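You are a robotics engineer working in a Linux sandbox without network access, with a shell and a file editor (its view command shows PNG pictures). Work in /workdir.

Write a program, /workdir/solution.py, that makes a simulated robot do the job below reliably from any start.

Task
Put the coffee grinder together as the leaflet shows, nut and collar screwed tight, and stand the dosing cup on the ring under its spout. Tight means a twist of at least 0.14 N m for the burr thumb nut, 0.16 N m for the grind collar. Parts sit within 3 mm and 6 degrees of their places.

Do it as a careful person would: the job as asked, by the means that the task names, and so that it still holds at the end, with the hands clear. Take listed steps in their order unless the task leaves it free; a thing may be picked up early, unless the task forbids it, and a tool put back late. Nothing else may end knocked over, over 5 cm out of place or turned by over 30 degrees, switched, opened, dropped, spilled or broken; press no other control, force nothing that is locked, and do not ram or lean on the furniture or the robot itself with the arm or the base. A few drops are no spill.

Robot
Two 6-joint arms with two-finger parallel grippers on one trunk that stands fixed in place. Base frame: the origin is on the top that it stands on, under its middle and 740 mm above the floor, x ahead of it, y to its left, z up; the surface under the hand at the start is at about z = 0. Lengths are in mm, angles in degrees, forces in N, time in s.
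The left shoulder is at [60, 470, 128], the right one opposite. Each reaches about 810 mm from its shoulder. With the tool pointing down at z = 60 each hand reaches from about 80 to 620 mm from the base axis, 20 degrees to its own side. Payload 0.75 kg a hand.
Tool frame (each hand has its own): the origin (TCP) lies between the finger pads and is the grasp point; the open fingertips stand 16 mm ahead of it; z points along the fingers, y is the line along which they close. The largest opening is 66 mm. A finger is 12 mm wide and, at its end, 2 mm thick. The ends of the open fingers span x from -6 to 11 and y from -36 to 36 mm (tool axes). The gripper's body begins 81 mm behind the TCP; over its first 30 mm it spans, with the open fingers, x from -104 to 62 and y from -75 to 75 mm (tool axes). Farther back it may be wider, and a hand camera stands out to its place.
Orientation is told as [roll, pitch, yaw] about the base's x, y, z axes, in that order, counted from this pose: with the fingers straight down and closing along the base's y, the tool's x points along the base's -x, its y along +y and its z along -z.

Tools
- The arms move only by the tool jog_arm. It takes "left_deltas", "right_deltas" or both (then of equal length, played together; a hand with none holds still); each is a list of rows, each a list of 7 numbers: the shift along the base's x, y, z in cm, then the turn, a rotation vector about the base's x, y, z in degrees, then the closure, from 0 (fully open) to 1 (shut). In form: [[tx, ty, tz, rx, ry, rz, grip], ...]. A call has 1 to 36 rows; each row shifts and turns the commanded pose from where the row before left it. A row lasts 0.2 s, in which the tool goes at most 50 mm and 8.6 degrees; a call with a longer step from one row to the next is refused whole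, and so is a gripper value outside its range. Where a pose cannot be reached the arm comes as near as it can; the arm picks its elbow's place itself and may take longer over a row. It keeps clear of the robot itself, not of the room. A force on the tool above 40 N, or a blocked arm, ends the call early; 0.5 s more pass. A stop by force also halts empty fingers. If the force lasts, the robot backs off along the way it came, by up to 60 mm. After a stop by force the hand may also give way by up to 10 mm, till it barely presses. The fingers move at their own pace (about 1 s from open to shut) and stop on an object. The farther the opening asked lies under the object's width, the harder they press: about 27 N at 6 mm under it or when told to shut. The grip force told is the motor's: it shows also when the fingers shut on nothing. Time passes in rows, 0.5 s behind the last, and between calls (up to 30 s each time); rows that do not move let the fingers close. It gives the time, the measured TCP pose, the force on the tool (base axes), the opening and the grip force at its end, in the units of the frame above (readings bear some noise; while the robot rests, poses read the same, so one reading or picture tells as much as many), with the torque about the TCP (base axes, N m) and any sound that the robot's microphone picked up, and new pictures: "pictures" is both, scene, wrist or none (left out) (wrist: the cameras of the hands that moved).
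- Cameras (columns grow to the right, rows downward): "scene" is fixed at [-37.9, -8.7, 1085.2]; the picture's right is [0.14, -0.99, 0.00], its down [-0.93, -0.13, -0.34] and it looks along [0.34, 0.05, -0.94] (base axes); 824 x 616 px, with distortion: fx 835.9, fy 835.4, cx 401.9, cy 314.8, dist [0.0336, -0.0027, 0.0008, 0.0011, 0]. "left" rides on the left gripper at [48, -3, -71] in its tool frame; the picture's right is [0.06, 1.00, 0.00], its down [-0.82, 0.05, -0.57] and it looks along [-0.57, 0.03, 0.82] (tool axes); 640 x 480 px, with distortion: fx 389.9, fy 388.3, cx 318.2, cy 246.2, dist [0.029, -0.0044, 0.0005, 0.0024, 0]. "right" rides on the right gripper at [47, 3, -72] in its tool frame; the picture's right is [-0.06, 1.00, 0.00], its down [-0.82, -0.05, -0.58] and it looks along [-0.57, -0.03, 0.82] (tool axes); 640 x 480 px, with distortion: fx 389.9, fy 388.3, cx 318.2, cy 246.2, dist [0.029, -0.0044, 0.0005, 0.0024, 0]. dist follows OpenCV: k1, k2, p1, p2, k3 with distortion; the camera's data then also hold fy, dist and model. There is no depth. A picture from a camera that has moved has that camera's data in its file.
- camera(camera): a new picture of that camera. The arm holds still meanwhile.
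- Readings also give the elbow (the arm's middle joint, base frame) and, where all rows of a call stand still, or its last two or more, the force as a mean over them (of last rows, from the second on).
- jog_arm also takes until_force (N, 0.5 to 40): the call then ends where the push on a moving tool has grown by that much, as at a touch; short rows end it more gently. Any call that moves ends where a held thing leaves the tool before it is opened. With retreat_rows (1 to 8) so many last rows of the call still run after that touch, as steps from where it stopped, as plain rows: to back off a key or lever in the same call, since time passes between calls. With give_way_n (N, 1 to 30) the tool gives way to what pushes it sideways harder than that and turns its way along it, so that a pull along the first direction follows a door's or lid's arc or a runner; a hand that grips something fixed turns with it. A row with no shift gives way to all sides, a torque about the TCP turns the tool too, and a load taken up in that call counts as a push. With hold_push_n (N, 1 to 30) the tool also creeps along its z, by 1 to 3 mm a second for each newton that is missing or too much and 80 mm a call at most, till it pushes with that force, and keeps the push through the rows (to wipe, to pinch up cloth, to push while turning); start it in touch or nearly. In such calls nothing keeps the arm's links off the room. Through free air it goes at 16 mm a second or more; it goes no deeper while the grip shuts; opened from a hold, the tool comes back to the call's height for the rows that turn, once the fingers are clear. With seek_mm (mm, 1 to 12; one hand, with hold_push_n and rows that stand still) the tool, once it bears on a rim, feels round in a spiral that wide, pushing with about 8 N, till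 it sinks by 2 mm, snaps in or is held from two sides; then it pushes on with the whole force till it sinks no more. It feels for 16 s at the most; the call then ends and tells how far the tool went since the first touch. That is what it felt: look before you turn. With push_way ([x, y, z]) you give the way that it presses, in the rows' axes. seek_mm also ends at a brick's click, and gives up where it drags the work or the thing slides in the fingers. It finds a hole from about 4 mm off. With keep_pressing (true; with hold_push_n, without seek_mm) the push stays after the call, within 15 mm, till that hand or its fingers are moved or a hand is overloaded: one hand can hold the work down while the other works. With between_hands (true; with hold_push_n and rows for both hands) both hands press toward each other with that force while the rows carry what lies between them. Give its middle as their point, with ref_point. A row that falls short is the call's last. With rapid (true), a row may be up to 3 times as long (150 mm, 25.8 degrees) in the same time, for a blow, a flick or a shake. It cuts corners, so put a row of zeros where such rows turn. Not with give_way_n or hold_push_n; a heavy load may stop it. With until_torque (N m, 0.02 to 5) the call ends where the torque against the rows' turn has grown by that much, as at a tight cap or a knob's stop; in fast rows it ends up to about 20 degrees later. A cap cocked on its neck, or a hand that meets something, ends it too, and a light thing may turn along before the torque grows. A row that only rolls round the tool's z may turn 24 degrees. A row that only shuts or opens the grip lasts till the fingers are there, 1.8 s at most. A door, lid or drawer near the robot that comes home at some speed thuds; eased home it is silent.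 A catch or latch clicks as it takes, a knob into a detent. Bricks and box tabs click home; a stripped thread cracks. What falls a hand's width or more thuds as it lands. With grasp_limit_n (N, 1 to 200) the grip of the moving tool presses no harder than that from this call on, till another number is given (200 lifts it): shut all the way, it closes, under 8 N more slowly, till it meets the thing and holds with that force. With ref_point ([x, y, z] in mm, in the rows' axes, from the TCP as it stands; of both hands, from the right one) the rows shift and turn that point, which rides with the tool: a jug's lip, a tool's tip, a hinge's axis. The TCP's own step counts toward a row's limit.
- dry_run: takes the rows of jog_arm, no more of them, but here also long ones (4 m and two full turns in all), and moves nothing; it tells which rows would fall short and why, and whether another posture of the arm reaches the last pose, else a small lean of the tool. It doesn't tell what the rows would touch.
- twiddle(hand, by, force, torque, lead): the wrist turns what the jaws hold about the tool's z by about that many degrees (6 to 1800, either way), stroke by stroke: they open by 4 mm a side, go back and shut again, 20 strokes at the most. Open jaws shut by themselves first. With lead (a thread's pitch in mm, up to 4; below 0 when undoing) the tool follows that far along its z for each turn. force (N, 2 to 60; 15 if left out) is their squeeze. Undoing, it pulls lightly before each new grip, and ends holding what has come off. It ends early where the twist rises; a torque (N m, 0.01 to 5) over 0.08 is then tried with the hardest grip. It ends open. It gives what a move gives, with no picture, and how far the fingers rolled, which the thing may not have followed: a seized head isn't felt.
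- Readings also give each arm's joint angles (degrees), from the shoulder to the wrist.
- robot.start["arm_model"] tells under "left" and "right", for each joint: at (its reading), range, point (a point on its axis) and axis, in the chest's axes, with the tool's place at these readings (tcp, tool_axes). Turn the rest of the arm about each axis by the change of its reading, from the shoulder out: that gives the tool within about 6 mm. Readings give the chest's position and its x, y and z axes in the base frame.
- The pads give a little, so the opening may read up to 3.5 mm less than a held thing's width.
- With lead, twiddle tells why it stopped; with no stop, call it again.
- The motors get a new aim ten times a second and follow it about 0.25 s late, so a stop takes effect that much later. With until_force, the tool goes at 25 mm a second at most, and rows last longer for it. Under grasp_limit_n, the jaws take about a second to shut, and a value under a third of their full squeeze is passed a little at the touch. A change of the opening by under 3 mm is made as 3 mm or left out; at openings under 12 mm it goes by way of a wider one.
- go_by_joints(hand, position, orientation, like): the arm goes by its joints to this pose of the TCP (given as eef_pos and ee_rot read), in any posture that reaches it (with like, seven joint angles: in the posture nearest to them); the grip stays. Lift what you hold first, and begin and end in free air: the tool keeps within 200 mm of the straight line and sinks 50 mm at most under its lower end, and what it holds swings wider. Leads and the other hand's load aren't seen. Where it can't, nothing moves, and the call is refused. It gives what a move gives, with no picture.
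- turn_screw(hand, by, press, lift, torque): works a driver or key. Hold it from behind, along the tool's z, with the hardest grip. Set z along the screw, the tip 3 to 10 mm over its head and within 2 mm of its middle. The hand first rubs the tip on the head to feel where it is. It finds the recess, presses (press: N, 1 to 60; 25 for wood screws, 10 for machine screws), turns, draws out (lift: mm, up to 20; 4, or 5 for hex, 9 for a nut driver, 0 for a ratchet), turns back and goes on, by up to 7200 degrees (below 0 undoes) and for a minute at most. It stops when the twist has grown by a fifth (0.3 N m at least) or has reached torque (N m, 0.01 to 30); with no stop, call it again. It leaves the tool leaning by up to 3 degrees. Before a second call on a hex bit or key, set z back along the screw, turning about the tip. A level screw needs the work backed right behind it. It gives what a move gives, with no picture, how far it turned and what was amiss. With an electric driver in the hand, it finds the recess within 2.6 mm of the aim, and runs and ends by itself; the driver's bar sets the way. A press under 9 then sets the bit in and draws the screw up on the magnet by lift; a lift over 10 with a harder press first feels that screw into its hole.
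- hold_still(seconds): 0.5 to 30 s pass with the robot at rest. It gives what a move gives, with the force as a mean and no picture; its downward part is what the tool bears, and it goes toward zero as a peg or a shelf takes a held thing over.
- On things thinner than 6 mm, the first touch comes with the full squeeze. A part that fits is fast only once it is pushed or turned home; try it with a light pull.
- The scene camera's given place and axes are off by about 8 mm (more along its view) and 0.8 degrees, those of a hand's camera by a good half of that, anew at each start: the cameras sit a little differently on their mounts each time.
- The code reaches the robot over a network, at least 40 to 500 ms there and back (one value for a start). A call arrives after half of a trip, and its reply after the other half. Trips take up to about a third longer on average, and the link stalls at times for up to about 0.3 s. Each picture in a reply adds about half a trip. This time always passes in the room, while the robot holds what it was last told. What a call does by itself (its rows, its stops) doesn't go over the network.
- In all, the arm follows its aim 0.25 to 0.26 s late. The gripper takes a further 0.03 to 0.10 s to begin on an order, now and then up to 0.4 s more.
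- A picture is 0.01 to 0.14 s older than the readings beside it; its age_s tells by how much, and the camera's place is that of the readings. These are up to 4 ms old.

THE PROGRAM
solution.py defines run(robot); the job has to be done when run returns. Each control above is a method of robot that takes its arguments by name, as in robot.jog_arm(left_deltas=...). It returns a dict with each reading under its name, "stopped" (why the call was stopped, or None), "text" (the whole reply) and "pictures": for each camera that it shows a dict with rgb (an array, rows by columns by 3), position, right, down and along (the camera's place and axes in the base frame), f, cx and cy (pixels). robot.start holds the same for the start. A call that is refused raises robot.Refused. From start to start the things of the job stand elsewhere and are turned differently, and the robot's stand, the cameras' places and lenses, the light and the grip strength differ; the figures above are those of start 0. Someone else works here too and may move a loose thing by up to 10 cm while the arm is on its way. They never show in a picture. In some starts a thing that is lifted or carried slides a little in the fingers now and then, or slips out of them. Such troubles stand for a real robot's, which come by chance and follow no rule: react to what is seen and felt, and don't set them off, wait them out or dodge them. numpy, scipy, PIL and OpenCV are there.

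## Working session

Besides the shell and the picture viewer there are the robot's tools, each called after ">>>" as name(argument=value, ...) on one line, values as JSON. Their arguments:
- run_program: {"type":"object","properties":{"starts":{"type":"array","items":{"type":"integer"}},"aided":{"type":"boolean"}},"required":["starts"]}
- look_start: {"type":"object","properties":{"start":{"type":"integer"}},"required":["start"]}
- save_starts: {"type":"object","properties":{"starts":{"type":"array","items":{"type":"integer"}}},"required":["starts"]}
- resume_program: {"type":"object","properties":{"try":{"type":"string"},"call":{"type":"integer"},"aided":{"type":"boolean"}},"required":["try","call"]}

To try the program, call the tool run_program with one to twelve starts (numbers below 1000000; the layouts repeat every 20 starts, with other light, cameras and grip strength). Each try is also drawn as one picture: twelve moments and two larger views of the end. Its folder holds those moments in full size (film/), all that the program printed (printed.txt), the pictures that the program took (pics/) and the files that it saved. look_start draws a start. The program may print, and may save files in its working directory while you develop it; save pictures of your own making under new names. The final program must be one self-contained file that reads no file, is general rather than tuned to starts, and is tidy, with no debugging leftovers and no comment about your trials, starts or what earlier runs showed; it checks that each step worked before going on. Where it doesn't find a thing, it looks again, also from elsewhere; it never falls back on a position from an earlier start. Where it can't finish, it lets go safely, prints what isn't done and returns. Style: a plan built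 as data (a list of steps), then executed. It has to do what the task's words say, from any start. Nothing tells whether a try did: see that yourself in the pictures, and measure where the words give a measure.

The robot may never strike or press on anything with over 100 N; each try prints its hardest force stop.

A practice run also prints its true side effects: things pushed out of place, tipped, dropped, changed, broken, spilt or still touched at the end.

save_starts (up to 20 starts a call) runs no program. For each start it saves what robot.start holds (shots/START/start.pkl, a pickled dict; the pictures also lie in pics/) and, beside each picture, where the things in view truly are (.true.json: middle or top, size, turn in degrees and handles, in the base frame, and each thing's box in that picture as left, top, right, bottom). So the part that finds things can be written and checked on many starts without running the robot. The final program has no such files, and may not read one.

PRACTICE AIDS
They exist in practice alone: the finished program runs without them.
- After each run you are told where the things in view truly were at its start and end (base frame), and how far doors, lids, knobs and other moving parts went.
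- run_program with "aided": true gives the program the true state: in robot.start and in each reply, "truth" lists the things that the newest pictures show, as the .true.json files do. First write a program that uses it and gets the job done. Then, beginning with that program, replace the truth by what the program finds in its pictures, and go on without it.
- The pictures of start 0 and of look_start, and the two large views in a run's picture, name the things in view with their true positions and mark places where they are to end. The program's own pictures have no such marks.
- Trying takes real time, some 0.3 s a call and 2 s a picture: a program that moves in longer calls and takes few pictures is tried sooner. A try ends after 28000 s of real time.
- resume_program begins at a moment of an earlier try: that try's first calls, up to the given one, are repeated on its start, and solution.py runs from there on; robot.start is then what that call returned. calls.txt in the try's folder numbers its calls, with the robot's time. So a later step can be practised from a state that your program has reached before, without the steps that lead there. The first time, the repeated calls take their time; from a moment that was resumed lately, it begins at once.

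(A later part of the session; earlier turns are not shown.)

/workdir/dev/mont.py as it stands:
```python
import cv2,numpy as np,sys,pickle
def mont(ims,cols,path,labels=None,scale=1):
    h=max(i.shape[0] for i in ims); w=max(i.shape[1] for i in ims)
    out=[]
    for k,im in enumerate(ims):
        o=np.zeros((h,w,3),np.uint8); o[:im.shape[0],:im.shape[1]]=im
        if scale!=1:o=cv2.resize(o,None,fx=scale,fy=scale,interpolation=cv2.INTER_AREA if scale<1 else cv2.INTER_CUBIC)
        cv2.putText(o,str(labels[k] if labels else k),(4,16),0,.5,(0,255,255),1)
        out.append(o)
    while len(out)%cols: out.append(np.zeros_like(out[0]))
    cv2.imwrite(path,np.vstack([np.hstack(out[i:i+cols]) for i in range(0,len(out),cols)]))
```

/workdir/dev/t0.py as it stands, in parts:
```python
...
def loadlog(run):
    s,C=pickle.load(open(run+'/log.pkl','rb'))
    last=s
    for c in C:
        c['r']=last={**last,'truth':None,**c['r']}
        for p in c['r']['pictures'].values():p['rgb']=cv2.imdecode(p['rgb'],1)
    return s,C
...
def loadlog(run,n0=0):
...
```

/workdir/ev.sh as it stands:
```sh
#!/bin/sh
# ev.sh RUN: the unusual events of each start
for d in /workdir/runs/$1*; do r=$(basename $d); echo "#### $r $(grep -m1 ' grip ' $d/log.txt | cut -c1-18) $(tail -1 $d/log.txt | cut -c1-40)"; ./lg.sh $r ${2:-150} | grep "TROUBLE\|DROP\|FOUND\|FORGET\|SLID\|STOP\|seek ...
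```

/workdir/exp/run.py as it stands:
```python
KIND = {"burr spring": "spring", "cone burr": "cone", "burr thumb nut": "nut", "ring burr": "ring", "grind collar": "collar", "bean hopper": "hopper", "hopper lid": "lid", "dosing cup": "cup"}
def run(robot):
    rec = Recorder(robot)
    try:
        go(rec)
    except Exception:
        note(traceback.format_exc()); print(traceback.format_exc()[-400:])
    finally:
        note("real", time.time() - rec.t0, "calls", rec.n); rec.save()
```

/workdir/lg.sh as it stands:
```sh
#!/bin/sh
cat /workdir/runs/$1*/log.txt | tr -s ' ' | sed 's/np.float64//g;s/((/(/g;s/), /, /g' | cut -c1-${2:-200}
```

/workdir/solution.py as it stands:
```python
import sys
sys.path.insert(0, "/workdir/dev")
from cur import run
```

```bash
cd /workdir; ./ev.sh 033 230 | uniq -c | cut -c5-; for s in 47 48 49; do echo "## $s"; ./lg.sh 033_start$s 130 | awk '/^DROP/,0' | head -22 | grep -v "^==\|TROUB"; done
```

```text
  1 #### 033_start46   grip 8.5 33.2 T: real 859.04 calls 560
  1  moved [ 0.55 -0.07 0. -0. -0. 0.05]
  1 DROP spring 1 7 8 [368.4 -66.27 206.36] [([453.0, 124.0, 13.0], 0, ([411.0, 427.0, 13.0], 0, ([398.0, -49.0, 132.0], 90)]
  1 TROUBLE dropped
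  1  FORGET spring 1 [368.4 -66.27 206.36]
  7 TROUBLE the spring 1 is nowhere to be seen
  1 #### 033_start47   grip 8.6 26.5 T: real 988.18 calls 670
  1  moved [ 0.95 2.04 -0. 0. 0. 0. ]
  1 DROP spring 1 6 19 [145.83 90.82 358.96] [([351.0, 1.0, 13.0], 0, ([263.0, 412.0, 13.0], 0, ([128.0, 9.0, 5.0], 90)]
  1 TROUBLE dropped
  1  FORGET spring 1 [145.83 90.82 358.96]
  1  FOUND spring 1 [129.87 9.53 2.87] [ 0.53 -0.85 -0.03] T: inG true [ 99. -150. 5.] est [ 97.1 -151. 2.8] tilt 90 yaw -148.0
  1  moved [ 0.04 2.38 -0.47 2.08 0.28 0. ]
  1  moved [ 0.05 -1.12 0.12 4.97 -0.01 -0. ]
  1 SET DOWN spring 1 [157.9 -67.1 3.81] [-0.61 -0.61 0.5 ]
  1  FORGET spring 1 [149.28 -75.61 9.09]
  1  FOUND spring 1 [154.35 -73.79 2.92] [ 0.69 0.72 -0. ] T: inG true [ 184.3 -136.3 5. ] est [ 183.1 -137.4 2.6] tilt 90 yaw 136.0
  1  STOP right stopped in row 1 (right hand): the force on the tool passed its limit at 48 N (the readings are from after the stop); the commanded pose is now the measured one 
  1  FORGET spring 1 [154.45 -73.83 2.84]
  1 TROUBLE the spring 1 is not where it was
  1  FOUND spring 1 [159.12 -79.26 12.61] [0. 0. 1.] T: inG true [ 190.7 -133. 5. ] est [ 189.3 -133.4 12.1] tilt 90 yaw -46.0
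  1  moved [ 3.67 3.71 -0. -0. -0. -0.02]
  1  FORGET spring 1 [162.17 -75.02 12.6 ]
  1 TROUBLE the spring 1 is not where it was
  5 TROUBLE the spring 1 is nowhere to be seen
  1 #### 033_start48   grip 8.7 22.4 T: real 1115.18 calls 681
  1 DROP spring 1 18 19 [328.33 116.7 206.39] [([291.0, -10.0, 5.0], 90, ([245.0, 251.0, 13.0], 0)]
  1 TROUBLE dropped
  1  FORGET spring 1 [328.33 116.7 206.39]
  1  FOUND spring 1 [282.64 -11.15 4.43] [0.11 0.99 0.01] T: inG true [132.8 2.2 5. ] est [134. -0.8 4. ] tilt 90 yaw -9.0
  1  FORGET spring 1 [282.64 -11.15 4.43]
  1 TROUBLE neither hand can take the spring 1
  6 TROUBLE the spring 1 is nowhere to be seen
  1 #### 033_start49   grip 8.6 32.0 T: real 614.65 calls 411
  1 DROP spring 1 3 10 [164.33 98.45 164.6 ] [([225.0, 203.0, 5.0], 90, ([265.0, 232.0, 13.0], 0, ([189.0, 134.0, 13.0], 0)]
  1 TROUBLE dropped
  1  FORGET spring 1 [164.33 98.45 164.6 ]
  1  FOUND spring 1 [231.55 201.08 3.62] [-0.84 -0.54 -0.02] T: inG true [214.1 -37.7 5. ] est [215.9 -38.1 3.6] tilt 90 yaw 122.0
  1  STOP left stopped in row 2 (left hand): the force on the tool passed its limit at 43 N (the readings are from after the stop); the commanded pose is now the measured one 
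  1 TROUBLE the left arm stopped: stopped in row 2 (left hand): the force on the tool passed its limit at 43 N (the readings are from after the stop); the commanded pose is now the measured one
  1  moved [ 0.02 0.96 0.55 0.33 -0.09 -0. ]
  1 SET DOWN spring 1 [127.9 112.9 3.81] [-0.61 -0.61 0.5 ]
  1  SLID spring 1 [-0.1 0.35 0.2 4. ] 0.29 0.07
  1  FORGET spring 1 [119.23 104.87 8.34]
  1  FOUND spring 1 [119.95 104.82 3.37] [ 0.72 0.7 -0. ] T: inG true [128.1 81.3 5. ] est [129.3 81.2 2.7] tilt 90 yaw 135.0
  1  STOP left stopped in row 2 (left hand): the force on the tool passed its limit at 46 N (the readings are from after the stop); the commanded pose is now the measured one 
  1 TROUBLE the left arm stopped: stopped in row 2 (left hand): the force on the tool passed its limit at 46 N (the readings are from after the stop); the commanded pose is now the measured one
  1  STOP left stopped in row 2 (left hand): the force on the tool passed its limit at 49 N (the readings are from after the stop); the commanded pose is now the measured one 
  1 TROUBLE the left arm stopped: stopped in row 2 (left hand): the force on the tool passed its limit at 49 N (the readings are from after the stop); the commanded pose is now the measured one
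  1  FORGET spring 1 [119.77 104.83 2.91]
  1 TROUBLE neither hand can take the spring 1
  1  FOUND spring 1 [119.83 104.88 3.3 ] [-0.69 -0.72 -0.02] T: inG true [128.1 81.3 5. ] est [129.2 81.3 2.5] tilt 90 yaw 135.0
  1  FORGET spring 1 [119.83 104.88 3.3 ]
  1 TROUBLE neither hand can take the spring 1
  2 TROUBLE the spring 1 is nowhere to be seen
## 47
DROP spring 1 6 19 [145.83 90.82 358.96] [([351.0, 1.0, 13.0], 0, ([263.0, 412.0, 13.0], 0, ([128.0, 9.0, 5.0], 90)]
 FORGET spring 1 [145.83 90.82 358.96]
 spring 1 0.56 [136.67 -2.1 4.39] [-0.5 0.87 0. ] 0.68 [0.78 0.73 0.61 0.74 0.79]
 spring 1 0.54 [122.58 20.82 4.39] [ 0.55 -0.83 0. ] 0.72 [0.79 0.73 0.7 0.84 0.79]
 spring 1 0.4 [122.61 13.47 4.39] [0.81 0.59 0. ] 0.33 [0.37 0.31 0.31 0.33 0.43]
 spring 1 0.37 [144.01 28.35 4.39] [-0.85 -0.53 0. ] 0.31 [0.37 0.3 0.33 0.3 0.38]
 spring 1 0.34 [139.03 4.29 4.39] [-0.94 -0.34 0. ] 0.31 [0.32 0.34 0.13 0.37 0.48]
 spring 1 0.33 [115.37 -7.11 4.39] [0.8 0.6 0. ] 0.34 [0.36 0.29 0.32 0.36 0.48]
 spring 1 0.32 [130.94 0.36 4.39] [0.99 0.15 0. ] 0.33 [0.32 0.23 0.28 0.29 0.62]
 spring 1 0.22 [126.39 15.73 0. ] [0. 0. 1.] 0.67 [0.6 0.79 0.65 0.74 0.78]
 spring 1 0.56 [123.92 20.04 4.39] [ 0.53 -0.85 0. ] 0.59 [0.62 0.69 0.59 0.62 0.65]
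 spring 1 0.53 [136.86 -1.17 4.39] [-0.55 0.83 0. ] 0.6 [0.61 0.69 0.66 0.64 0.59]
 spring 1 0.38 [129.18 4.54 4.39] [0.8 0.6 0. ] 0.18 [0.16 0.18 0.19 0.22 0.2 ]
 spring 1 0.37 [130.92 15.46 4.39] [-0.7 -0.71 0. ] 0.2 [0.2 0.23 0.19 0.24 0.19]
 spring 1 0.37 [124.55 10.48 4.39] [0.93 0.37 0. ] 0.19 [0.17 0.23 0.2 0.23 0.2 ]
 spring 1 0.36 [155.12 7.89 4.39] [-0.98 -0.22 0. ] 0.26 [0.15 0.26 0.48 0.27 0.21]
 spring 1 0.35 [129.01 17.72 4.39] [-0.95 -0.31 0. ] 0.17 [0.18 0.2 0.19 0.19 0.18]
 spring 1 0.3 [132.55 6.24 0. ] [0. 0. 1.] 0.53 [0.66 0.39 0.5 0.68 0.59]
 FOUND spring 1 [129.87 9.53 2.87] [ 0.53 -0.85 -0.03] T: inG true [ 99. -150. 5.] est [ 97.1 -151. 2.8] tilt 90 yaw -148.0
 grasp spring 1 inf None
## 48
DROP spring 1 18 19 [328.33 116.7 206.39] [([291.0, -10.0, 5.0], 90, ([245.0, 251.0, 13.0], 0)]
 FORGET spring 1 [328.33 116.7 206.39]
 spring 1 0.6 [280.67 -18.71 4.39] [0.99 0.11 0. ] 0.4 [0.5 0.39 0.62]
 spring 1 0.57 [305.52 -13.65 4.39] [-0.97 -0.24 0. ] 0.58 [0.52 0.62 0.79 0.59]
 spring 1 0.53 [285.67 1.5 4.39] [-0. -1. 0.] 0.74 [0.77 0.82 0.81 0.81]
 spring 1 0.49 [283.65 -23.14 4.39] [0.16 0.99 0. ] 0.74 [0.77 0.82 0.81 0.81]
 spring 1 0.42 [669.96 179.83 0. ] [0. 0. 1.] 0.31 [0.42]
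 spring 1 0.37 [660.51 180.91 4.39] [0.99 0.14 0. ] 0.44 [0.6]
 spring 1 0.35 [ 700.1 -569.52 4.39] [0.17 0.99 0. ] 0.16 [0.39 0.13]
 spring 1 0.34 [ 702.36 -544.74 4.39] [-0.23 -0.97 0. ] 0.15 [0.38 0.11]
 spring 1 0.57 [286.88 2.44 4.39] [-0.09 -1. 0. ] 0.53 [0.49 0.56 0.65 0.5 0.66]
 spring 1 0.56 [284.45 -23.24 4.39] [0.09 1. 0. ] 0.56 [0.5 0.57 0.65 0.62 0.66]
 spring 1 0.54 [307.7 -6.58 4.39] [-1. 0.05 0. ] 0.34 [0.28 0.24 0.53 0.28 0.54]
 spring 1 0.5 [281.51 -1.93 4.39] [ 0.99 -0.11 0. ] 0.31 [0.2 0.26 0.49 0.21 0.6 ]
 spring 1 0.34 [289.04 -8.98 4.39] [-0.97 0.24 0. ] 0.25 [0.23 0.27 0.18 0.26 0.4 ]
 spring 1 0.32 [287.63 -17.7 4.39] [-0.98 -0.21 0. ] 0.22 [0.23 0.19 0.45 0.15 0.19]
 spring 1 0.28 [285.17 -13.23 0. ] [0. 0. 1.] 0.5 [0.56 0.56 0.51 0.54 0.49]
 spring 1 0.28 [262.82 -21.34 4.39] [0.98 0.18 0. ] 0.32 [0.26 0.21 0.45 0.33 0.51]
 FOUND spring 1 [282.64 -11.15 4.43] [0.11 0.99 0.01] T: inG true [132.8 2.2 5. ] est [134. -0.8 4. ] tilt 90 yaw -9.0
 grasp spring 1 inf None
## 49
DROP spring 1 3 10 [164.33 98.45 164.6 ] [([225.0, 203.0, 5.0], 90, ([265.0, 232.0, 13.0], 0, ([189.0, 134.0, 13.0], 0)]
 FORGET spring 1 [164.33 98.45 164.6 ]
 spring 1 0.51 [221.52 192.89 4.39] [0.84 0.54 0. ] 0.69 [0.75 0.75 0.66 0.77 0.74]
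 spring 1 0.5 [243.21 206.52 4.39] [-0.88 -0.48 0. ] 0.7 [0.75 0.75 0.73 0.79 0.74]
 spring 1 0.42 [241.54 201.7 4.39] [-0.67 0.74 0. ] 0.45 [0.63 0.52 0.33 0.52 0.4 ]
 spring 1 0.42 [ 406.81 -182.45 4.39] [0.87 0.5 0. ] 0.0 []
 spring 1 0.41 [225.91 201.38 4.39] [ 0.74 -0.68 0. ] 0.39 [0.43 0.42 0.44 0.43 0.39]
 spring 1 0.4 [ 429.29 -169.31 4.39] [-0.95 -0.3 0. ] 0.0 []
 spring 1 0.38 [224.42 219.88 4.39] [ 0.35 -0.94 0. ] 0.33 [0.3 0.3 0.26 0.52 0.4 ]
 spring 1 0.36 [ 413.15 -180.66 0. ] [0. 0. 1.] 0.17 [0.33]
 spring 1 0.51 [244.37 206.1 4.39] [-0.85 -0.53 0. ] 0.59 [0.62 0.75 0.62]
 spring 1 0.5 [221.74 192.36 4.39] [0.87 0.5 0. ] 0.56 [0.63 0.75 0.49]
 spring 1 0.32 [239.56 197.52 4.39] [-0.31 0.95 0. ] 0.2 [0.23 0.23 0.21]
 spring 1 0.31 [241.62 200.93 4.39] [-0.71 0.7 0. ] 0.22 [0.2 0.21 0.31]
 spring 1 0.3 [237.28 205.95 4.39] [ 0.13 -0.99 0. ] 0.23 [0.24 0.3 0.22]
 spring 1 0.3 [222.88 197.77 4.39] [ 0.78 -0.63 0. ] 0.22 [0.16 0.29 0.28]
 spring 1 0.29 [232.23 174.55 4.39] [-0.31 0.95 0. ] 0.19 [0.21 0.23 0.21]
 spring 1 0.19 [230.24 197.47 0. ] [0. 0. 1.] 0.42 [0.53 0.42 0.45]
 FOUND spring 1 [231.55 201.08 3.62] [-0.84 -0.54 -0.02] T: inG true [214.1 -37.7 5. ] est [215.9 -38.1 3.6] tilt 90 yaw 122.0
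 grasp spring 1 20.36 ('left', 75, np.int64(0))
```

```bash
cd /workdir; ./lg.sh 033_start49 170 | awk '/^DROP/,0' | grep -v "^ spring 1\|^ same" | sed -n '4,42p' | cut -c1-170; cp dev/cur.py dev/cur33.py; cd dev; cat > c1.py <<'E'
from t0 import *
s,C=loadlog(sys.argv[1])
for i,c in enumerate(C):
    if c['r'].get('stopped') and 'force' in c['r']['stopped']:
        for c in C[i-2:i+1]:
            h='left' if 'left_deltas' in c['kw'] else 'right';r=c['r'];print(c['n'],c['name'],np.array(c['kw'].get(h+'_deltas',[[0]])).sum(0),len(c['kw'].get(h+'_deltas',[])),r[h+'_eef_pos'],r[h+'_ee_rot'],r[h+'_force'],r[h+'_width'],r[h+'_joint angles'])
        print([l for l in r['text'].split('\n') if not l.startswith(('left','right','chest'))])
E
python3 c1.py 033_start49 | cut -c1-330
```

```text
 FORGET spring 1 [164.33 98.45 164.6 ]
 FOUND spring 1 [231.55 201.08 3.62] [-0.84 -0.54 -0.02] T: inG true [214.1 -37.7 5. ] est [215.9 -38.1 3.6] tilt 90 yaw 122.0
 grasp spring 1 20.36 ('left', 75, np.int64(0))
 follow left spring 1 [(0.76, 1.3, 56, (0.76, 0.5, 56)]
 follow left spring 1 [(0.69, 3.8, 56, (0.51, 4.5, 56)]
 follow left spring 1 [(0.54, 1.2, 56, (0.54, 0.9, 56)]
 follow left spring 1 [(0.44, 2.7, 56, (0.45, 3.7, 56)]
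 STOP left stopped in row 2 (left hand): the force on the tool passed its limit at 43 N (the readings are from after the stop); the commanded pose is now the measured one
TROUBLE the left arm stopped: stopped in row 2 (left hand): the force on the tool passed its limit at 43 N (the readings are from after the stop); the commanded pose is n
== put the first spring into its pocket t 239.1
 grasp spring 1 inf None
 grasp spring 1 inf None
 grasp spring 1 16.83 ('left', 90, np.int64(0))
 follow left spring 1 [(0.76, 0.8, 56, (0.77, 0.5, 56)]
 follow left spring 1 [(0.66, 2.9, 56, (0.51, 2.8, 56)]
 follow left spring 1 [(0.49, 1.5, 56, (0.51, 1.4, 56)]
 follow left spring 1 [(0.48, 2.1, 56, (0.56, 0.7, 56)]
 moved [ 0.02 0.96 0.55 0.33 -0.09 -0. ]
 settle 2 [-0.16 0.29 1.2 ]
 grip 8.6 31.6 T: inG true [214.1 -37.7 5. ] est [214.3 -38.5 3.1] tilt 90 yaw 122.0
 track spring 1 [-0. 0. 0.1 -1. ] 0.54 0.52
 held 8.6 T: inG true [214.1 -37.7 47. ] est [214.3 -38.2 45.5] tilt 90 yaw 122.0
SET DOWN spring 1 [127.9 112.9 3.81] [-0.61 -0.61 0.5 ]
 track spring 1 [ 0.2 -0.05 -0.3 2. ] 0.41 0.38
 settle 0 [-0.11 1.01 0.44]
 press [ 2.6 0. -1.5] -> [ 1.98 -0.61 -0.35] 8.6 [-3.0, 5.5, 8.6]
 SLID spring 1 [-0.1 0.35 0.2 4. ] 0.29 0.07
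 FORGET spring 1 [119.23 104.87 8.34]
 FOUND spring 1 [119.95 104.82 3.37] [ 0.72 0.7 -0. ] T: inG true [128.1 81.3 5. ] est [129.3 81.2 2.7] tilt 90 yaw 135.0
 grasp spring 1 21.09 ('left', 75, np.int64(0))
 follow left spring 1 [(0.67, 1.3, 56, (0.67, 0.4, 56)]
 follow left spring 1 [(0.54, 2.4, 56, (0.42, 2.9, 56)]
 follow left spring 1 [(0.66, 2.4, 56, (0.66, 2.1, 56)]
 follow left spring 1 [(0.59, 2.7, 56, (0.59, 1.3, 56)]
 STOP left stopped in row 2 (left hand): the force on the tool passed its limit at 46 N (the readings are from after the stop); the commanded pose is now the measured one
TROUBLE the left arm stopped: stopped in row 2 (left hand): the force on the tool passed its limit at 46 N (the readings are from after the stop); the commanded pose is n
== put the first spring into its pocket t 369.7
 grasp spring 1 25.51 ('left', 75, np.int64(0))
 follow left spring 1 [(0.66, 0.9, 56, (0.66, 0.5, 56)]
117 jog_arm [-0.01  0.01 -0.17 -0.09  0.03 -0.11  1.16] 2 [223.1, 202.4, 19.7] [-1.9, 18.5, -147.8] [-7.7, -0.2, 32.3] 29.4 [69.8, 9.5, 0.0, 123.6, -21.8, 54.9, -63.8]
118 jog_arm [-0.05  0.16 -0.25 -0.19 -0.18 -0.05  1.16] 2 [223.0, 202.5, 19.7] [-1.7, 18.5, -147.9] [-7.1, -2.6, 34.7] 29.4 [69.8, 9.3, 0.0, 123.8, -21.9, 54.6, -63.8]
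119 jog_arm [-0.05  0.09 -0.16 -0.08 -0.01 -0.14  1.16] 2 [222.6, 202.9, 20.1] [-1.2, 18.5, -147.7] [-1.8, 2.4, 3.2] 28.4 [69.9, 9.0, 0.0, 124.3, -22.1, 54.2, -63.4]
['t: 239.1', 'stops so far: 1, the hardest at 43 N', 'stopped in row 2 (left hand): the force on the tool passed its limit at 43 N (the readings are from after the stop); the commanded pose is now the measured one']
192 jog_arm [ 0.04  0.03 -0.16 -0.19  0.1   0.2   1.16] 2 [128.0, 122.5, 19.1] [1.6, 16.4, 42.4] [3.1, 6.4, 30.8] 28.9 [70.1, 10.2, 0.0, 122.1, 22.6, 45.0, 96.5]
193 jog_arm [-0.09  0.04 -0.17 -0.11  0.03  0.04  1.16] 2 [128.0, 122.5, 19.1] [1.4, 16.5, 42.4] [3.8, 9.0, 36.9] 29.2 [70.1, 10.1, 0.0, 122.3, 22.8, 44.8, 96.4]
194 jog_arm [-0.01  0.07 -0.19 -0.07 -0.05  0.07  1.16] 2 [127.7, 122.9, 19.1] [1.0, 16.8, 42.6] [0.0, 2.2, 6.8] 28.4 [70.1, 9.8, 0.0, 122.9, 23.3, 44.1, 96.1]
['t: 369.7', 'stops so far: 2, the hardest at 46 N', 'stopped in row 2 (left hand): the force on the tool passed its limit at 46 N (the readings are from after the stop); the commanded pose is now the measured one']
210 jog_arm [ 0.01 -0.05 -0.2  -0.04 -0.02  0.04  1.16] 2 [127.9, 123.7, 19.0] [2.6, 15.6, 42.9] [1.7, 15.6, 30.1] 27.8 [70.3, 10.5, 0.0, 121.5, 21.6, 46.3, 98.0]
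211 jog_arm [ 0.01 -0.02 -0.22  0.02 -0.03  0.09  1.16] 2 [127.8, 123.6, 19.0] [2.7, 15.7, 42.9] [-0.4, 19.8, 34.4] 27.8 [70.2, 10.5, 0.0, 121.5, 21.7, 46.3, 97.8]
212 jog_arm [ 0.04 -0.08 -0.18 -0.1  -0.04  0.05  1.16] 2 [128.0, 123.7, 18.9] [2.6, 15.8, 42.9] [0.5, -1.0, 3.4] 27.8 [70.1, 10.5, 0.0, 121.6, 21.9, 46.2, 97.6]
['t: 395.1', 'stops so far: 3, the hardest at 49 N', 'stopped in row 2 (left hand): the force on the tool passed its limit at 49 N (the readings are from after the stop); the commanded pose is now the measured one']
```

```bash
cd /workdir; ls; wc -l src/*; cat mk.sh; cat build.py
```

```text
build.py
dev
ev.sh
exp
exp_old
lf.sh
lg.sh
log.txt
mk.sh
pics
runs
shots
solution.py
src
src_s3
src_s4
src_s5
src_s6
start0
  170 src/10_geometry.py
  224 src/20_shapes.py
  266 src/30_vision.py
  218 src/40_world.py
  349 src/50_motion.py
  160 src/55_finding.py
  197 src/60_planning.py
  465 src/70_skills.py
   86 src/80_plan.py
 2135 total
#!/bin/sh
# mk.sh eN : dev build; solution.py becomes a stub that imports dev/cur.py (so state can be pickled)
cd /workdir; python3 build.py exp/rec.py exp/run.py exp/lab.py exp/$1.py && mv solution.py dev/cur.py && (cd /tmp; python3 -B -c "import sys;sys.path.insert(0,'/workdir/dev');import cur")
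printf 'import sys\nsys.path.insert(0, "/workdir/dev")\nfrom cur import run\n' > solution.py
"build.py [final | exp.py ...]: concatenates src/*.py to dev/lib.py and to solution.py"
import sys,glob,re
src=''.join(open(f).read() for f in sorted(glob.glob('/workdir/src/*.py')))
open('/workdir/dev/lib.py','w').write(src)
if sys.argv[1:]==['final']:
    open('/workdir/solution.py','w').write(re.sub(r'(?m)^ *note\(.*\n','',src))
elif len(sys.argv)>1:
    open('/workdir/solution.py','w').write(src+''.join('\n\n'+open(f).read() for f in sys.argv[1:]))
```

```bash
cd /workdir; cat src/10_geometry.py src/20_shapes.py
```

```text
"""Assembles the coffee grinder with two arms and their wrist cameras.

Edge models of the things are fitted to the pictures. One least-squares map holds the places
of the things and the errors of the arms and cameras. PLAN, at the end, lists the steps.
Lengths are in mm, joint angles in radians, other angles in degrees.
"""
from contextlib import suppress
from dataclasses import dataclass
from functools import cached_property, partial
from itertools import product
from operator import itemgetter

import cv2
import numpy as np
from scipy.linalg import block_diag
from scipy.spatial.transform import Rotation

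DEG = np.pi / 180
X, Y, Z = np.eye(3)


class Trouble(Exception):
    """A step, or one try at it, did not work."""


# ---------------------------------------------------------------- rigid motions

def norm(v):
    return np.linalg.norm(v, axis=-1)


def unit(v):
    return v / np.maximum(norm(v), 1e-9)[..., None]


def frame(rotation, position):
    T = np.eye(4)
    T[:3, :3], T[:3, 3] = rotation, position
    return T


def shift(position):
    return frame(np.eye(3), position)


def exp(twist):
    return frame(cv2.Rodrigues(np.float64(twist[3:]))[0], twist[:3])


def log(T):
    return np.concatenate([T[:3, 3], Rotation.from_matrix(T[:3, :3]).as_rotvec()])


def turn(axis, degrees):
    return exp(np.r_[0, 0, 0, axis * degrees * DEG])


def inv(T):
    return frame(T[:3, :3].T, -T[:3, :3].T @ T[:3, 3])


def apply(T, points):
    return np.asarray(points, float) @ T[:3, :3].T + T[:3, 3]


def adjoint(T):
    R, (x, y, z) = T[:3, :3], T[:3, 3]
    A = np.zeros((6, 6))
    A[:3, :3] = A[3:, 3:] = R
    A[:3, 3:] = np.array([[0, -z, y], [z, 0, -x], [-y, x, 0]]) @ R
    return A


def spread(across, along, lean, spin):
    """Standard deviations of a pose, across and along its z axis."""
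    return np.array([across, across, along, lean * DEG, lean * DEG, spin * DEG])


def bearing(v):
    return np.arctan2(v[1], v[0]) / DEG


def between(a, b):
    return np.arccos(np.clip(unit(a) @ unit(b), -1, 1)) / DEG


def upright(pose):
    return pose[2, 2] > .99


def tool_pose(position, yaw, tilt):
    """Fingers down, then tipped about their closing line to point towards the yaw."""
    return shift(position) @ turn(Z, yaw) @ turn(Y, 180 - tilt)


# ---------------------------------------------------------------- kinematics

SIDE = {"left": 1, "right": -1}
UPPER_ARM, FOREARM, HAND = np.array([59.5, 0, 300]), 300, 199.8
JOINT_AXES = (2, 1, 1, 2, 1, 2)
JOINT_STEPS = (0 * Z, 0 * Z, UPPER_ARM, FOREARM * Z, 0 * Z, HAND * Z)
JOINT_RANGE = np.array([[-150, -85, 30, -130, 15, -165], [150, 66, 160, 130, 122, 165]]) * DEG


def chain(q):
    """The frames of the joints, from the shoulder, for one or many postures."""
    q = np.asarray(q)
    frames, T = [], np.eye(4)
    for joint, (axis, step) in enumerate(zip(JOINT_AXES[:q.shape[-1]], JOINT_STEPS)):
        M = np.tile(shift(step), q.shape[:-1] + (1, 1))
        i, j = (axis + 1) % 3, (axis + 2) % 3
        M[..., i, i] = M[..., j, j] = np.cos(q[..., joint])
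        M[..., j, i] = np.sin(q[..., joint])
        M[..., i, j] = -M[..., j, i]
        T = T @ M
        frames.append(T)
    return frames


def posture(T):
    """The elbow-up joint angles for one or many tool poses seen from the shoulder; NaN if out of reach."""
    x, y, z = np.moveaxis(T[..., :3, 3] - HAND * T[..., :3, 2], -1, 0)
    upper, crook = norm(UPPER_ARM), np.arctan2(UPPER_ARM[0], UPPER_ARM[2])
    cosine = (x * x + y * y + z * z - upper ** 2 - FOREARM ** 2) / (2 * upper * FOREARM)
    bend = np.arccos(np.where(abs(cosine) <= 1, cosine, np.nan))
    lift = np.arctan2(np.hypot(x, y), z) - crook - np.arctan2(FOREARM * np.sin(bend), upper + FOREARM * cosine)
    arm = [np.arctan2(y, x), lift, bend + crook]
    M = chain(np.stack(arm, -1))[-1].swapaxes(-1, -2) @ T
    wrist = [np.arctan2(M[..., 1, 2], M[..., 0, 2]), np.arccos(np.clip(M[..., 2, 2], -1, 1)),
             np.arctan2(M[..., 2, 1], -M[..., 2, 0])]
    return np.stack(arm + wrist, -1)


def comfort(q):
    """By how many degrees a posture keeps within the joints' ranges; NaN if it is out of reach."""
    return np.minimum(q - JOINT_RANGE[0], JOINT_RANGE[1] - q).min(-1) / DEG


class Rig:
    """Where an arm and its camera truly are: errors of its base, joint zeros and camera mount."""
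    SIGMA = np.r_[spread(5, 4, .6, .6), np.array([.8, .8, 1.2, 3, 2.5, 2]) * DEG, spread(4, 8, 1, 1)]

    def __init__(self, hand):
        side = SIDE[hand]
        self.shoulder = np.array([60, 470 * side, 127.9])
        along, right = unit(np.array([-.574, .035 * side, .818])), np.array([.06 * side, .998, 0])
        down = unit(np.cross(along, right))
        self.design = frame(np.c_[np.cross(down, along), down, along], [47.5, -2.9 * side, -72])
        self.correct(np.zeros(18))

    def correct(self, errors):
        self.errors = errors
        self.base = shift(self.shoulder) @ exp(errors[:6])
        self.mount = self.design @ exp(errors[12:])

    def frames(self, q):
        return [self.base @ T for T in chain(q + self.errors[6:12])]

    def tool(self, q):
        return self.frames(q)[-1]

    def joints(self, T):
        return posture(inv(self.base) @ T) - self.errors[6:12]

    def twists(self, q):
        """The tool pose and its world twists for the errors of the base and of each joint."""
        frames = np.array(self.frames(q))
        axes = frames[range(6), :3, JOINT_AXES]
        joints = np.hstack([np.cross(frames[:, :3, 3], axes), axes]).T
        return frames[-1], np.hstack([adjoint(shift(self.base[:3, 3])), joints])


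# ---------------------------------------------------------------- shapes
# A shape tells its edges as seen from an eye (rows of a point and a direction), the signed
# distance of points from its surface, some points of its skin, the attitudes it can rest in,
# and how far its sizes may be off (flaw).

def circle(centre, radius, count):
    angle = (np.arange(count) + .5) * 2 * np.pi / count
    out = np.c_[np.cos(angle), np.sin(angle), 0 * angle]
    return np.hstack([centre + radius * out, np.cross(Z, out)])


def segment(a, b, count):
    a, b = np.asarray(a, float), np.asarray(b, float)
    share = (np.arange(count)[:, None] + .5) / count
    return np.hstack([a + (b - a) * share, np.tile(unit(b - a), (count, 1))])


def flanks(centre, low, high, eye, count):
    """The two outlines of a cone given by its (radius, height) at both ends."""
    (r0, z0), (r1, z1), e = low, high, eye - centre
    cosine = (r0 + (r0 - r1) * (z0 - e[2]) / (z1 - z0)) / max(norm(e[:2]), 1e-6)
    if abs(cosine) >= 1:
        return []
    angles = np.arctan2(e[1], e[0]) + np.array([1, -1]) * np.arccos(cosine)
    ways = np.c_[np.cos(angles), np.sin(angles), 0 * angles]
    return [segment(centre + r0 * u + z0 * Z, centre + r1 * u + z1 * Z, count) for u in ways]


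def capsule_distance(points, a, b, radius):
    a, b = np.asarray(a, float), np.asarray(b, float)
    share = np.clip((points - a) @ (b - a) / ((b - a) @ (b - a)), 0, 1)
    return norm(points - a - share[..., None] * (b - a)) - radius


class Box:
    """A box with rounded edges."""
    flaw = 1.5

    def __init__(self, centre, half, fillet):
        self.centre, self.core, self.fillet = np.array(centre, float), np.array(half) - fillet, fillet
        self.radius, self.widest = norm(np.array(half)), max(half)
        steps = np.array(list(product((-1, -.5, 0, .5, 1), repeat=3)))
        self.skin = self.centre + steps[(abs(steps) == 1).sum(1) >= 2] * half
        self.rests = [turn(Z, yaw) for yaw in range(0, 180, 15)]

    def edges(self, eye):
        lines = []
        for axis, si, sj in product(range(3), (1, -1), (1, -1)):
            i, j = (axis + 1) % 3, (axis + 2) % 3
            middle = self.centre.copy()
            middle[[i, j]] += self.core[[i, j]] * (si, sj)
            e, half = (eye - middle)[[i, j]], self.core[axis] * np.eye(3)[axis]
            opening = np.arccos(min(self.fillet / norm(e), 1))
            for angle in np.arctan2(e[1], e[0]) + np.array([opening, -opening]):
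                if np.cos(angle) * si > 0 and np.sin(angle) * sj > 0:
                    middle[[i, j]] += self.fillet * np.cos(angle), self.fillet * np.sin(angle)
                    lines.append(segment(middle - half, middle + half, 1 + int(self.core[axis] / 4)))
                    break
        return np.vstack(lines)

    def distance(self, points):
        over = abs(points - self.centre) - self.core
        return norm(np.maximum(over, 0)) + np.minimum(over.max(-1), 0) - self.fillet


class Leaflet(Box):
    """A leaning sheet that faces the robot; the box behind it takes in its props."""

    def __init__(self):
        super().__init__([90, 0, 148.5], [90, 210, 148.5], 1)
        self.skin = self.skin[self.skin[:, 0] == 0]
        self.rests = [turn(Z, yaw) @ turn(Y, 26.8) for yaw in range(-50, 51, 10)]

    def edges(self, eye):
        corners = np.array([(0, -210, 0), (0, 210, 0), (0, 210, 297), (0, -210, 297)])
        return np.vstack([segment(a, b, 40) for a, b in zip(corners, np.roll(corners, 1, 0))])


class Turned:
    """A body of revolution: its (radius, height) outline, and which corners and sides show."""
    GRID, PAD = 5, 6
    flaw = .12

    def __init__(self, outline, rims, sides):
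        self.outline, self.rims, self.sides = np.array(outline, float), rims, sides
        self.widest, self.height = self.outline.max(0)
        self.centre, self.radius = Z * self.height / 2, np.hypot(self.widest, self.height / 2)
        hull = cv2.convexHull(np.float32(np.vstack([self.outline, [(0, 0), (0, self.height)]])))[:, 0]
        self.skin = np.vstack([circle(z * Z, r, 12)[:, :3] for r, z in hull if r > 0])
        self.rests = [np.eye(4)]
        for a, b in zip(hull, np.roll(hull, -1, 0)):
            along = unit(b - a)
            if max(a[0], b[0]) > 0 and min(a[1], b[1]) < self.height and norm(b - a) > 9 and along[0] < .9:
                self.rests += [turn(Z, yaw) @ turn(Y, bearing(along)) for yaw in range(0, 360, 15)]
        self.rests += [turn(Y, 180)] * (not isinstance(self, Coil))

    def edges(self, eye):
        corners = self.outline
        lines = [circle(corners[i, 1] * Z, corners[i, 0], int(24 + corners[i, 0])) for i in self.rims]
        for i in self.sides:
            count = 3 + int(abs(corners[i + 1, 1] - corners[i, 1]) / 3)
            lines += flanks(0 * Z, corners[i], corners[i + 1], eye, count)
        return np.vstack(lines)

    @cached_property
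    def field(self):
        size = np.int32((np.array([self.height, self.widest]) + 2 * self.PAD) * self.GRID)
        solid = np.zeros(size, np.uint8)
        cv2.fillPoly(solid, [np.int32((self.outline + (0, self.PAD)) * self.GRID * 8)], 1, shift=3)
        outside, inside = (cv2.distanceTransform(m, cv2.DIST_L2, 0) for m in (1 - solid, solid))
        return (outside - np.maximum(inside - 1, 0)) / self.GRID

    def distance(self, points):
        cell = np.stack([points[..., 2] + self.PAD, norm(points[..., :2])], -1) * self.GRID
        near = np.clip(cell, 0, np.array(self.field.shape) - 1)
        i = np.rint(near).astype(int)
        beyond = norm(cell - near) / self.GRID
        value = self.field[i[..., 0], i[..., 1]]
        return np.where(beyond > 0, np.maximum(np.hypot(value, beyond), value + .7 * beyond), value)


class Coil(Turned):
    """A spring. Only its outline gives edges, since its turns would pass for rims."""
    PITCH, flaw = 3.05, .35

    def edges(self, eye):
        low, high = 1.5, self.height - .9
        lines = flanks(0 * Z, (self.widest, low), (self.widest, high), eye, 16)
        for z, way in ((low, -1), (high, 1)):
            rim = circle(z * Z, self.widest, 24)
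            facing = ((eye - rim[:, :3]) * rim[:, :3] * (1, 1, 0)).sum(1) > 0
            lines.append(rim[facing != ((eye[2] - z) * way > 0)])
        return np.vstack(lines)

    def front(self, eye):
        """Points on the side that faces the eye, each with the phase of the winding there."""
        angles, heights = np.meshgrid(bearing(eye) * DEG + np.linspace(-.8, .8, 5), np.arange(3, self.height - 2, .5))
        points = np.stack([self.widest * np.cos(angles), self.widest * np.sin(angles), heights,
                           2 * np.pi * heights / self.PITCH - angles], -1)
        return points.reshape(-1, 4)


class Grinder:
    """The grinder about the foot of its axis, with its spout towards -y, and the parts fitted so far."""
    SEAT, FLOOR, POCKET_FLOOR, SHAFT_TOP = 146.1, 126.9, 133.1, 169.3
    POCKETS = [apply(turn(Z, angle), 24 * X) for angle in (90, 210, 330)]
    RING = np.array([0, -93.3, 10.3])
    SPOUT = [(0, -50, 104), (0, -83, 99), (0, -91, 89)]
    plate = Box([0, -28.6, 5.5], [61.1, 106.3, 4.8], 2)
    body = Box([0, 9.8, 68], [57.7, 64.5, 59], 12.2)
    seat = Turned([(0, 120), (31.9, 120), (31.9, SEAT), (16.55, SEAT), (16.55, FLOOR), (3.85, FLOOR),
                   (3.85, SHAFT_TOP - .6), (3.2, SHAFT_TOP), (0, SHAFT_TOP)], rims=[2, 3, 4, 6], sides=[])
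    centre, widest, flaw = np.array([0, -20., 70]), 60, .12

    def __init__(self):
        self.parts, self.skin = [], np.vstack([self.plate.skin, self.body.skin, self.seat.skin])
        self.radius, self.height = 150, self.SHAFT_TOP

    def add(self, shape, foot):
        self.parts.append((shape, foot))
        self.skin = np.vstack([self.skin, shape.skin + foot])
        self.radius, self.height = norm(self.skin - self.centre).max(), self.skin[:, 2].max()

    def edges(self, eye):
        lines = [part.edges(eye) for part in (self.plate, self.body, self.seat)]
        lines += [shape.edges(eye - foot) + np.r_[foot, 0, 0, 0] for shape, foot in self.parts]
        lines += [circle(self.RING, radius, 40) for radius in (27.95, 30.85)]
        for pocket in self.POCKETS:
            lines += [circle(pocket + z * Z, 5.2, 20) for z in (self.SEAT, self.POCKET_FLOOR)]
        return np.vstack(lines + flanks(0 * Z, (3.85, 136), (3.85, 167), eye, 10))

    def distance(self, points):
        seat, depth = self.seat.distance(points), points[..., 2] - self.POCKET_FLOOR
        for pocket in self.POCKETS:
            seat = np.maximum(seat, np.minimum(5.2 - norm(points[..., :2] - pocket[:2]), depth))
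        spout = [capsule_distance(points, a, b, 10.5) for a, b in zip(self.SPOUT, self.SPOUT[1:])]
        parts = [shape.distance(points - foot) for shape, foot in self.parts]
        return np.min([self.plate.distance(points), self.body.distance(points), seat] + spout + parts, axis=0)


class Fingers:
    """The fingers at one opening, in the tool frame."""
    TIP = 16.4
    centre, radius, widest, flaw = np.array([3., 0, 0]), 60, 60, .12

    def __init__(self, opening):
        self.opening = opening

    def corners(self, side, depth):
        """The cross-section of a finger at this depth behind its tip."""
        x = (-1.5 - .366 * depth, 8.25 + .201 * depth)
        y = (self.opening / 2 - .08 + .102 * depth, self.opening / 2 + 2.02 + .438 * depth)
        return np.array([(x[i], side * y[j], self.TIP - depth) for i, j in ((0, 0), (1, 0), (1, 1), (0, 1))])

    def edges(self, eye):
        lines = []
        for side in (1, -1):
            at = self.corners
            lines += [segment(at(side, 2)[0], at(side, 55)[0], 24), segment(at(side, 1)[2], at(side, 26)[2], 16),
                      segment(at(side, 0)[0] + X, at(side, 0)[1] - X, 8)]
        return np.vstack(lines)

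    def distance(self, points):
        return np.full(points.shape[:-1], np.inf)

    def hulls(self):
        return [np.vstack([self.corners(side, 0), self.corners(side, 60), self.corners(side, 75)[0],
                           (10, side * (self.opening / 2 + 60), -55)]) for side in (1, -1)]


SPRING = Coil([(0, 0), (4.55, 0), (4.55, 25.8), (0, 25.8)], rims=[], sides=[])
CONE = Turned([(4, 0), (12.6, 0), (12.6, 4.7), (8.85, 18.3), (8.85, 34), (4, 34)], rims=[1, 4, 5], sides=[1, 2, 3])
NUT = Turned([(0, .5), (9.95, .5), (9.95, 13.4), (8.6, 15.1), (0, 15.1)], rims=[1, 2, 3], sides=[1])
RING = Turned([(12.6, .5), (16, .5), (16, 20.2), (28.7, 20.2), (28.7, 29.7), (15.8, 29.7)],
              rims=[0, 1, 3, 4, 5], sides=[1, 3])
COLLAR = Turned([(32.5, 0), (36.1, 0), (36.1, 35.5), (28.75, 35.5), (28.75, 51.6), (21.65, 51.6), (21.65, 33.5),
                 (32.5, 32.5)], rims=[1, 2, 3, 4, 5, 6], sides=[1, 3])
HOPPER = Turned([(15, .5), (20.8, .5), (20.8, 12.1), (28.75, 12.1), (28.75, 67.9), (25.7, 67.9), (25.7, 15)],
                rims=[1, 3, 4, 5], sides=[1, 3])
LID = Turned([(0, .5), (25.2, .5), (25.2, 7.3), (29, 7.3), (29, 10.2), (8.85, 10.2), (8.85, 25.8), (7, 28), (0, 28)],
             rims=[1, 3, 4, 5, 6, 7], sides=[1, 5])
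CUP = Turned([(0, .3), (27, .3), (26.8, 57.7), (26, 57.7), (24, 2), (0, 2)], rims=[1, 2], sides=[1])
```

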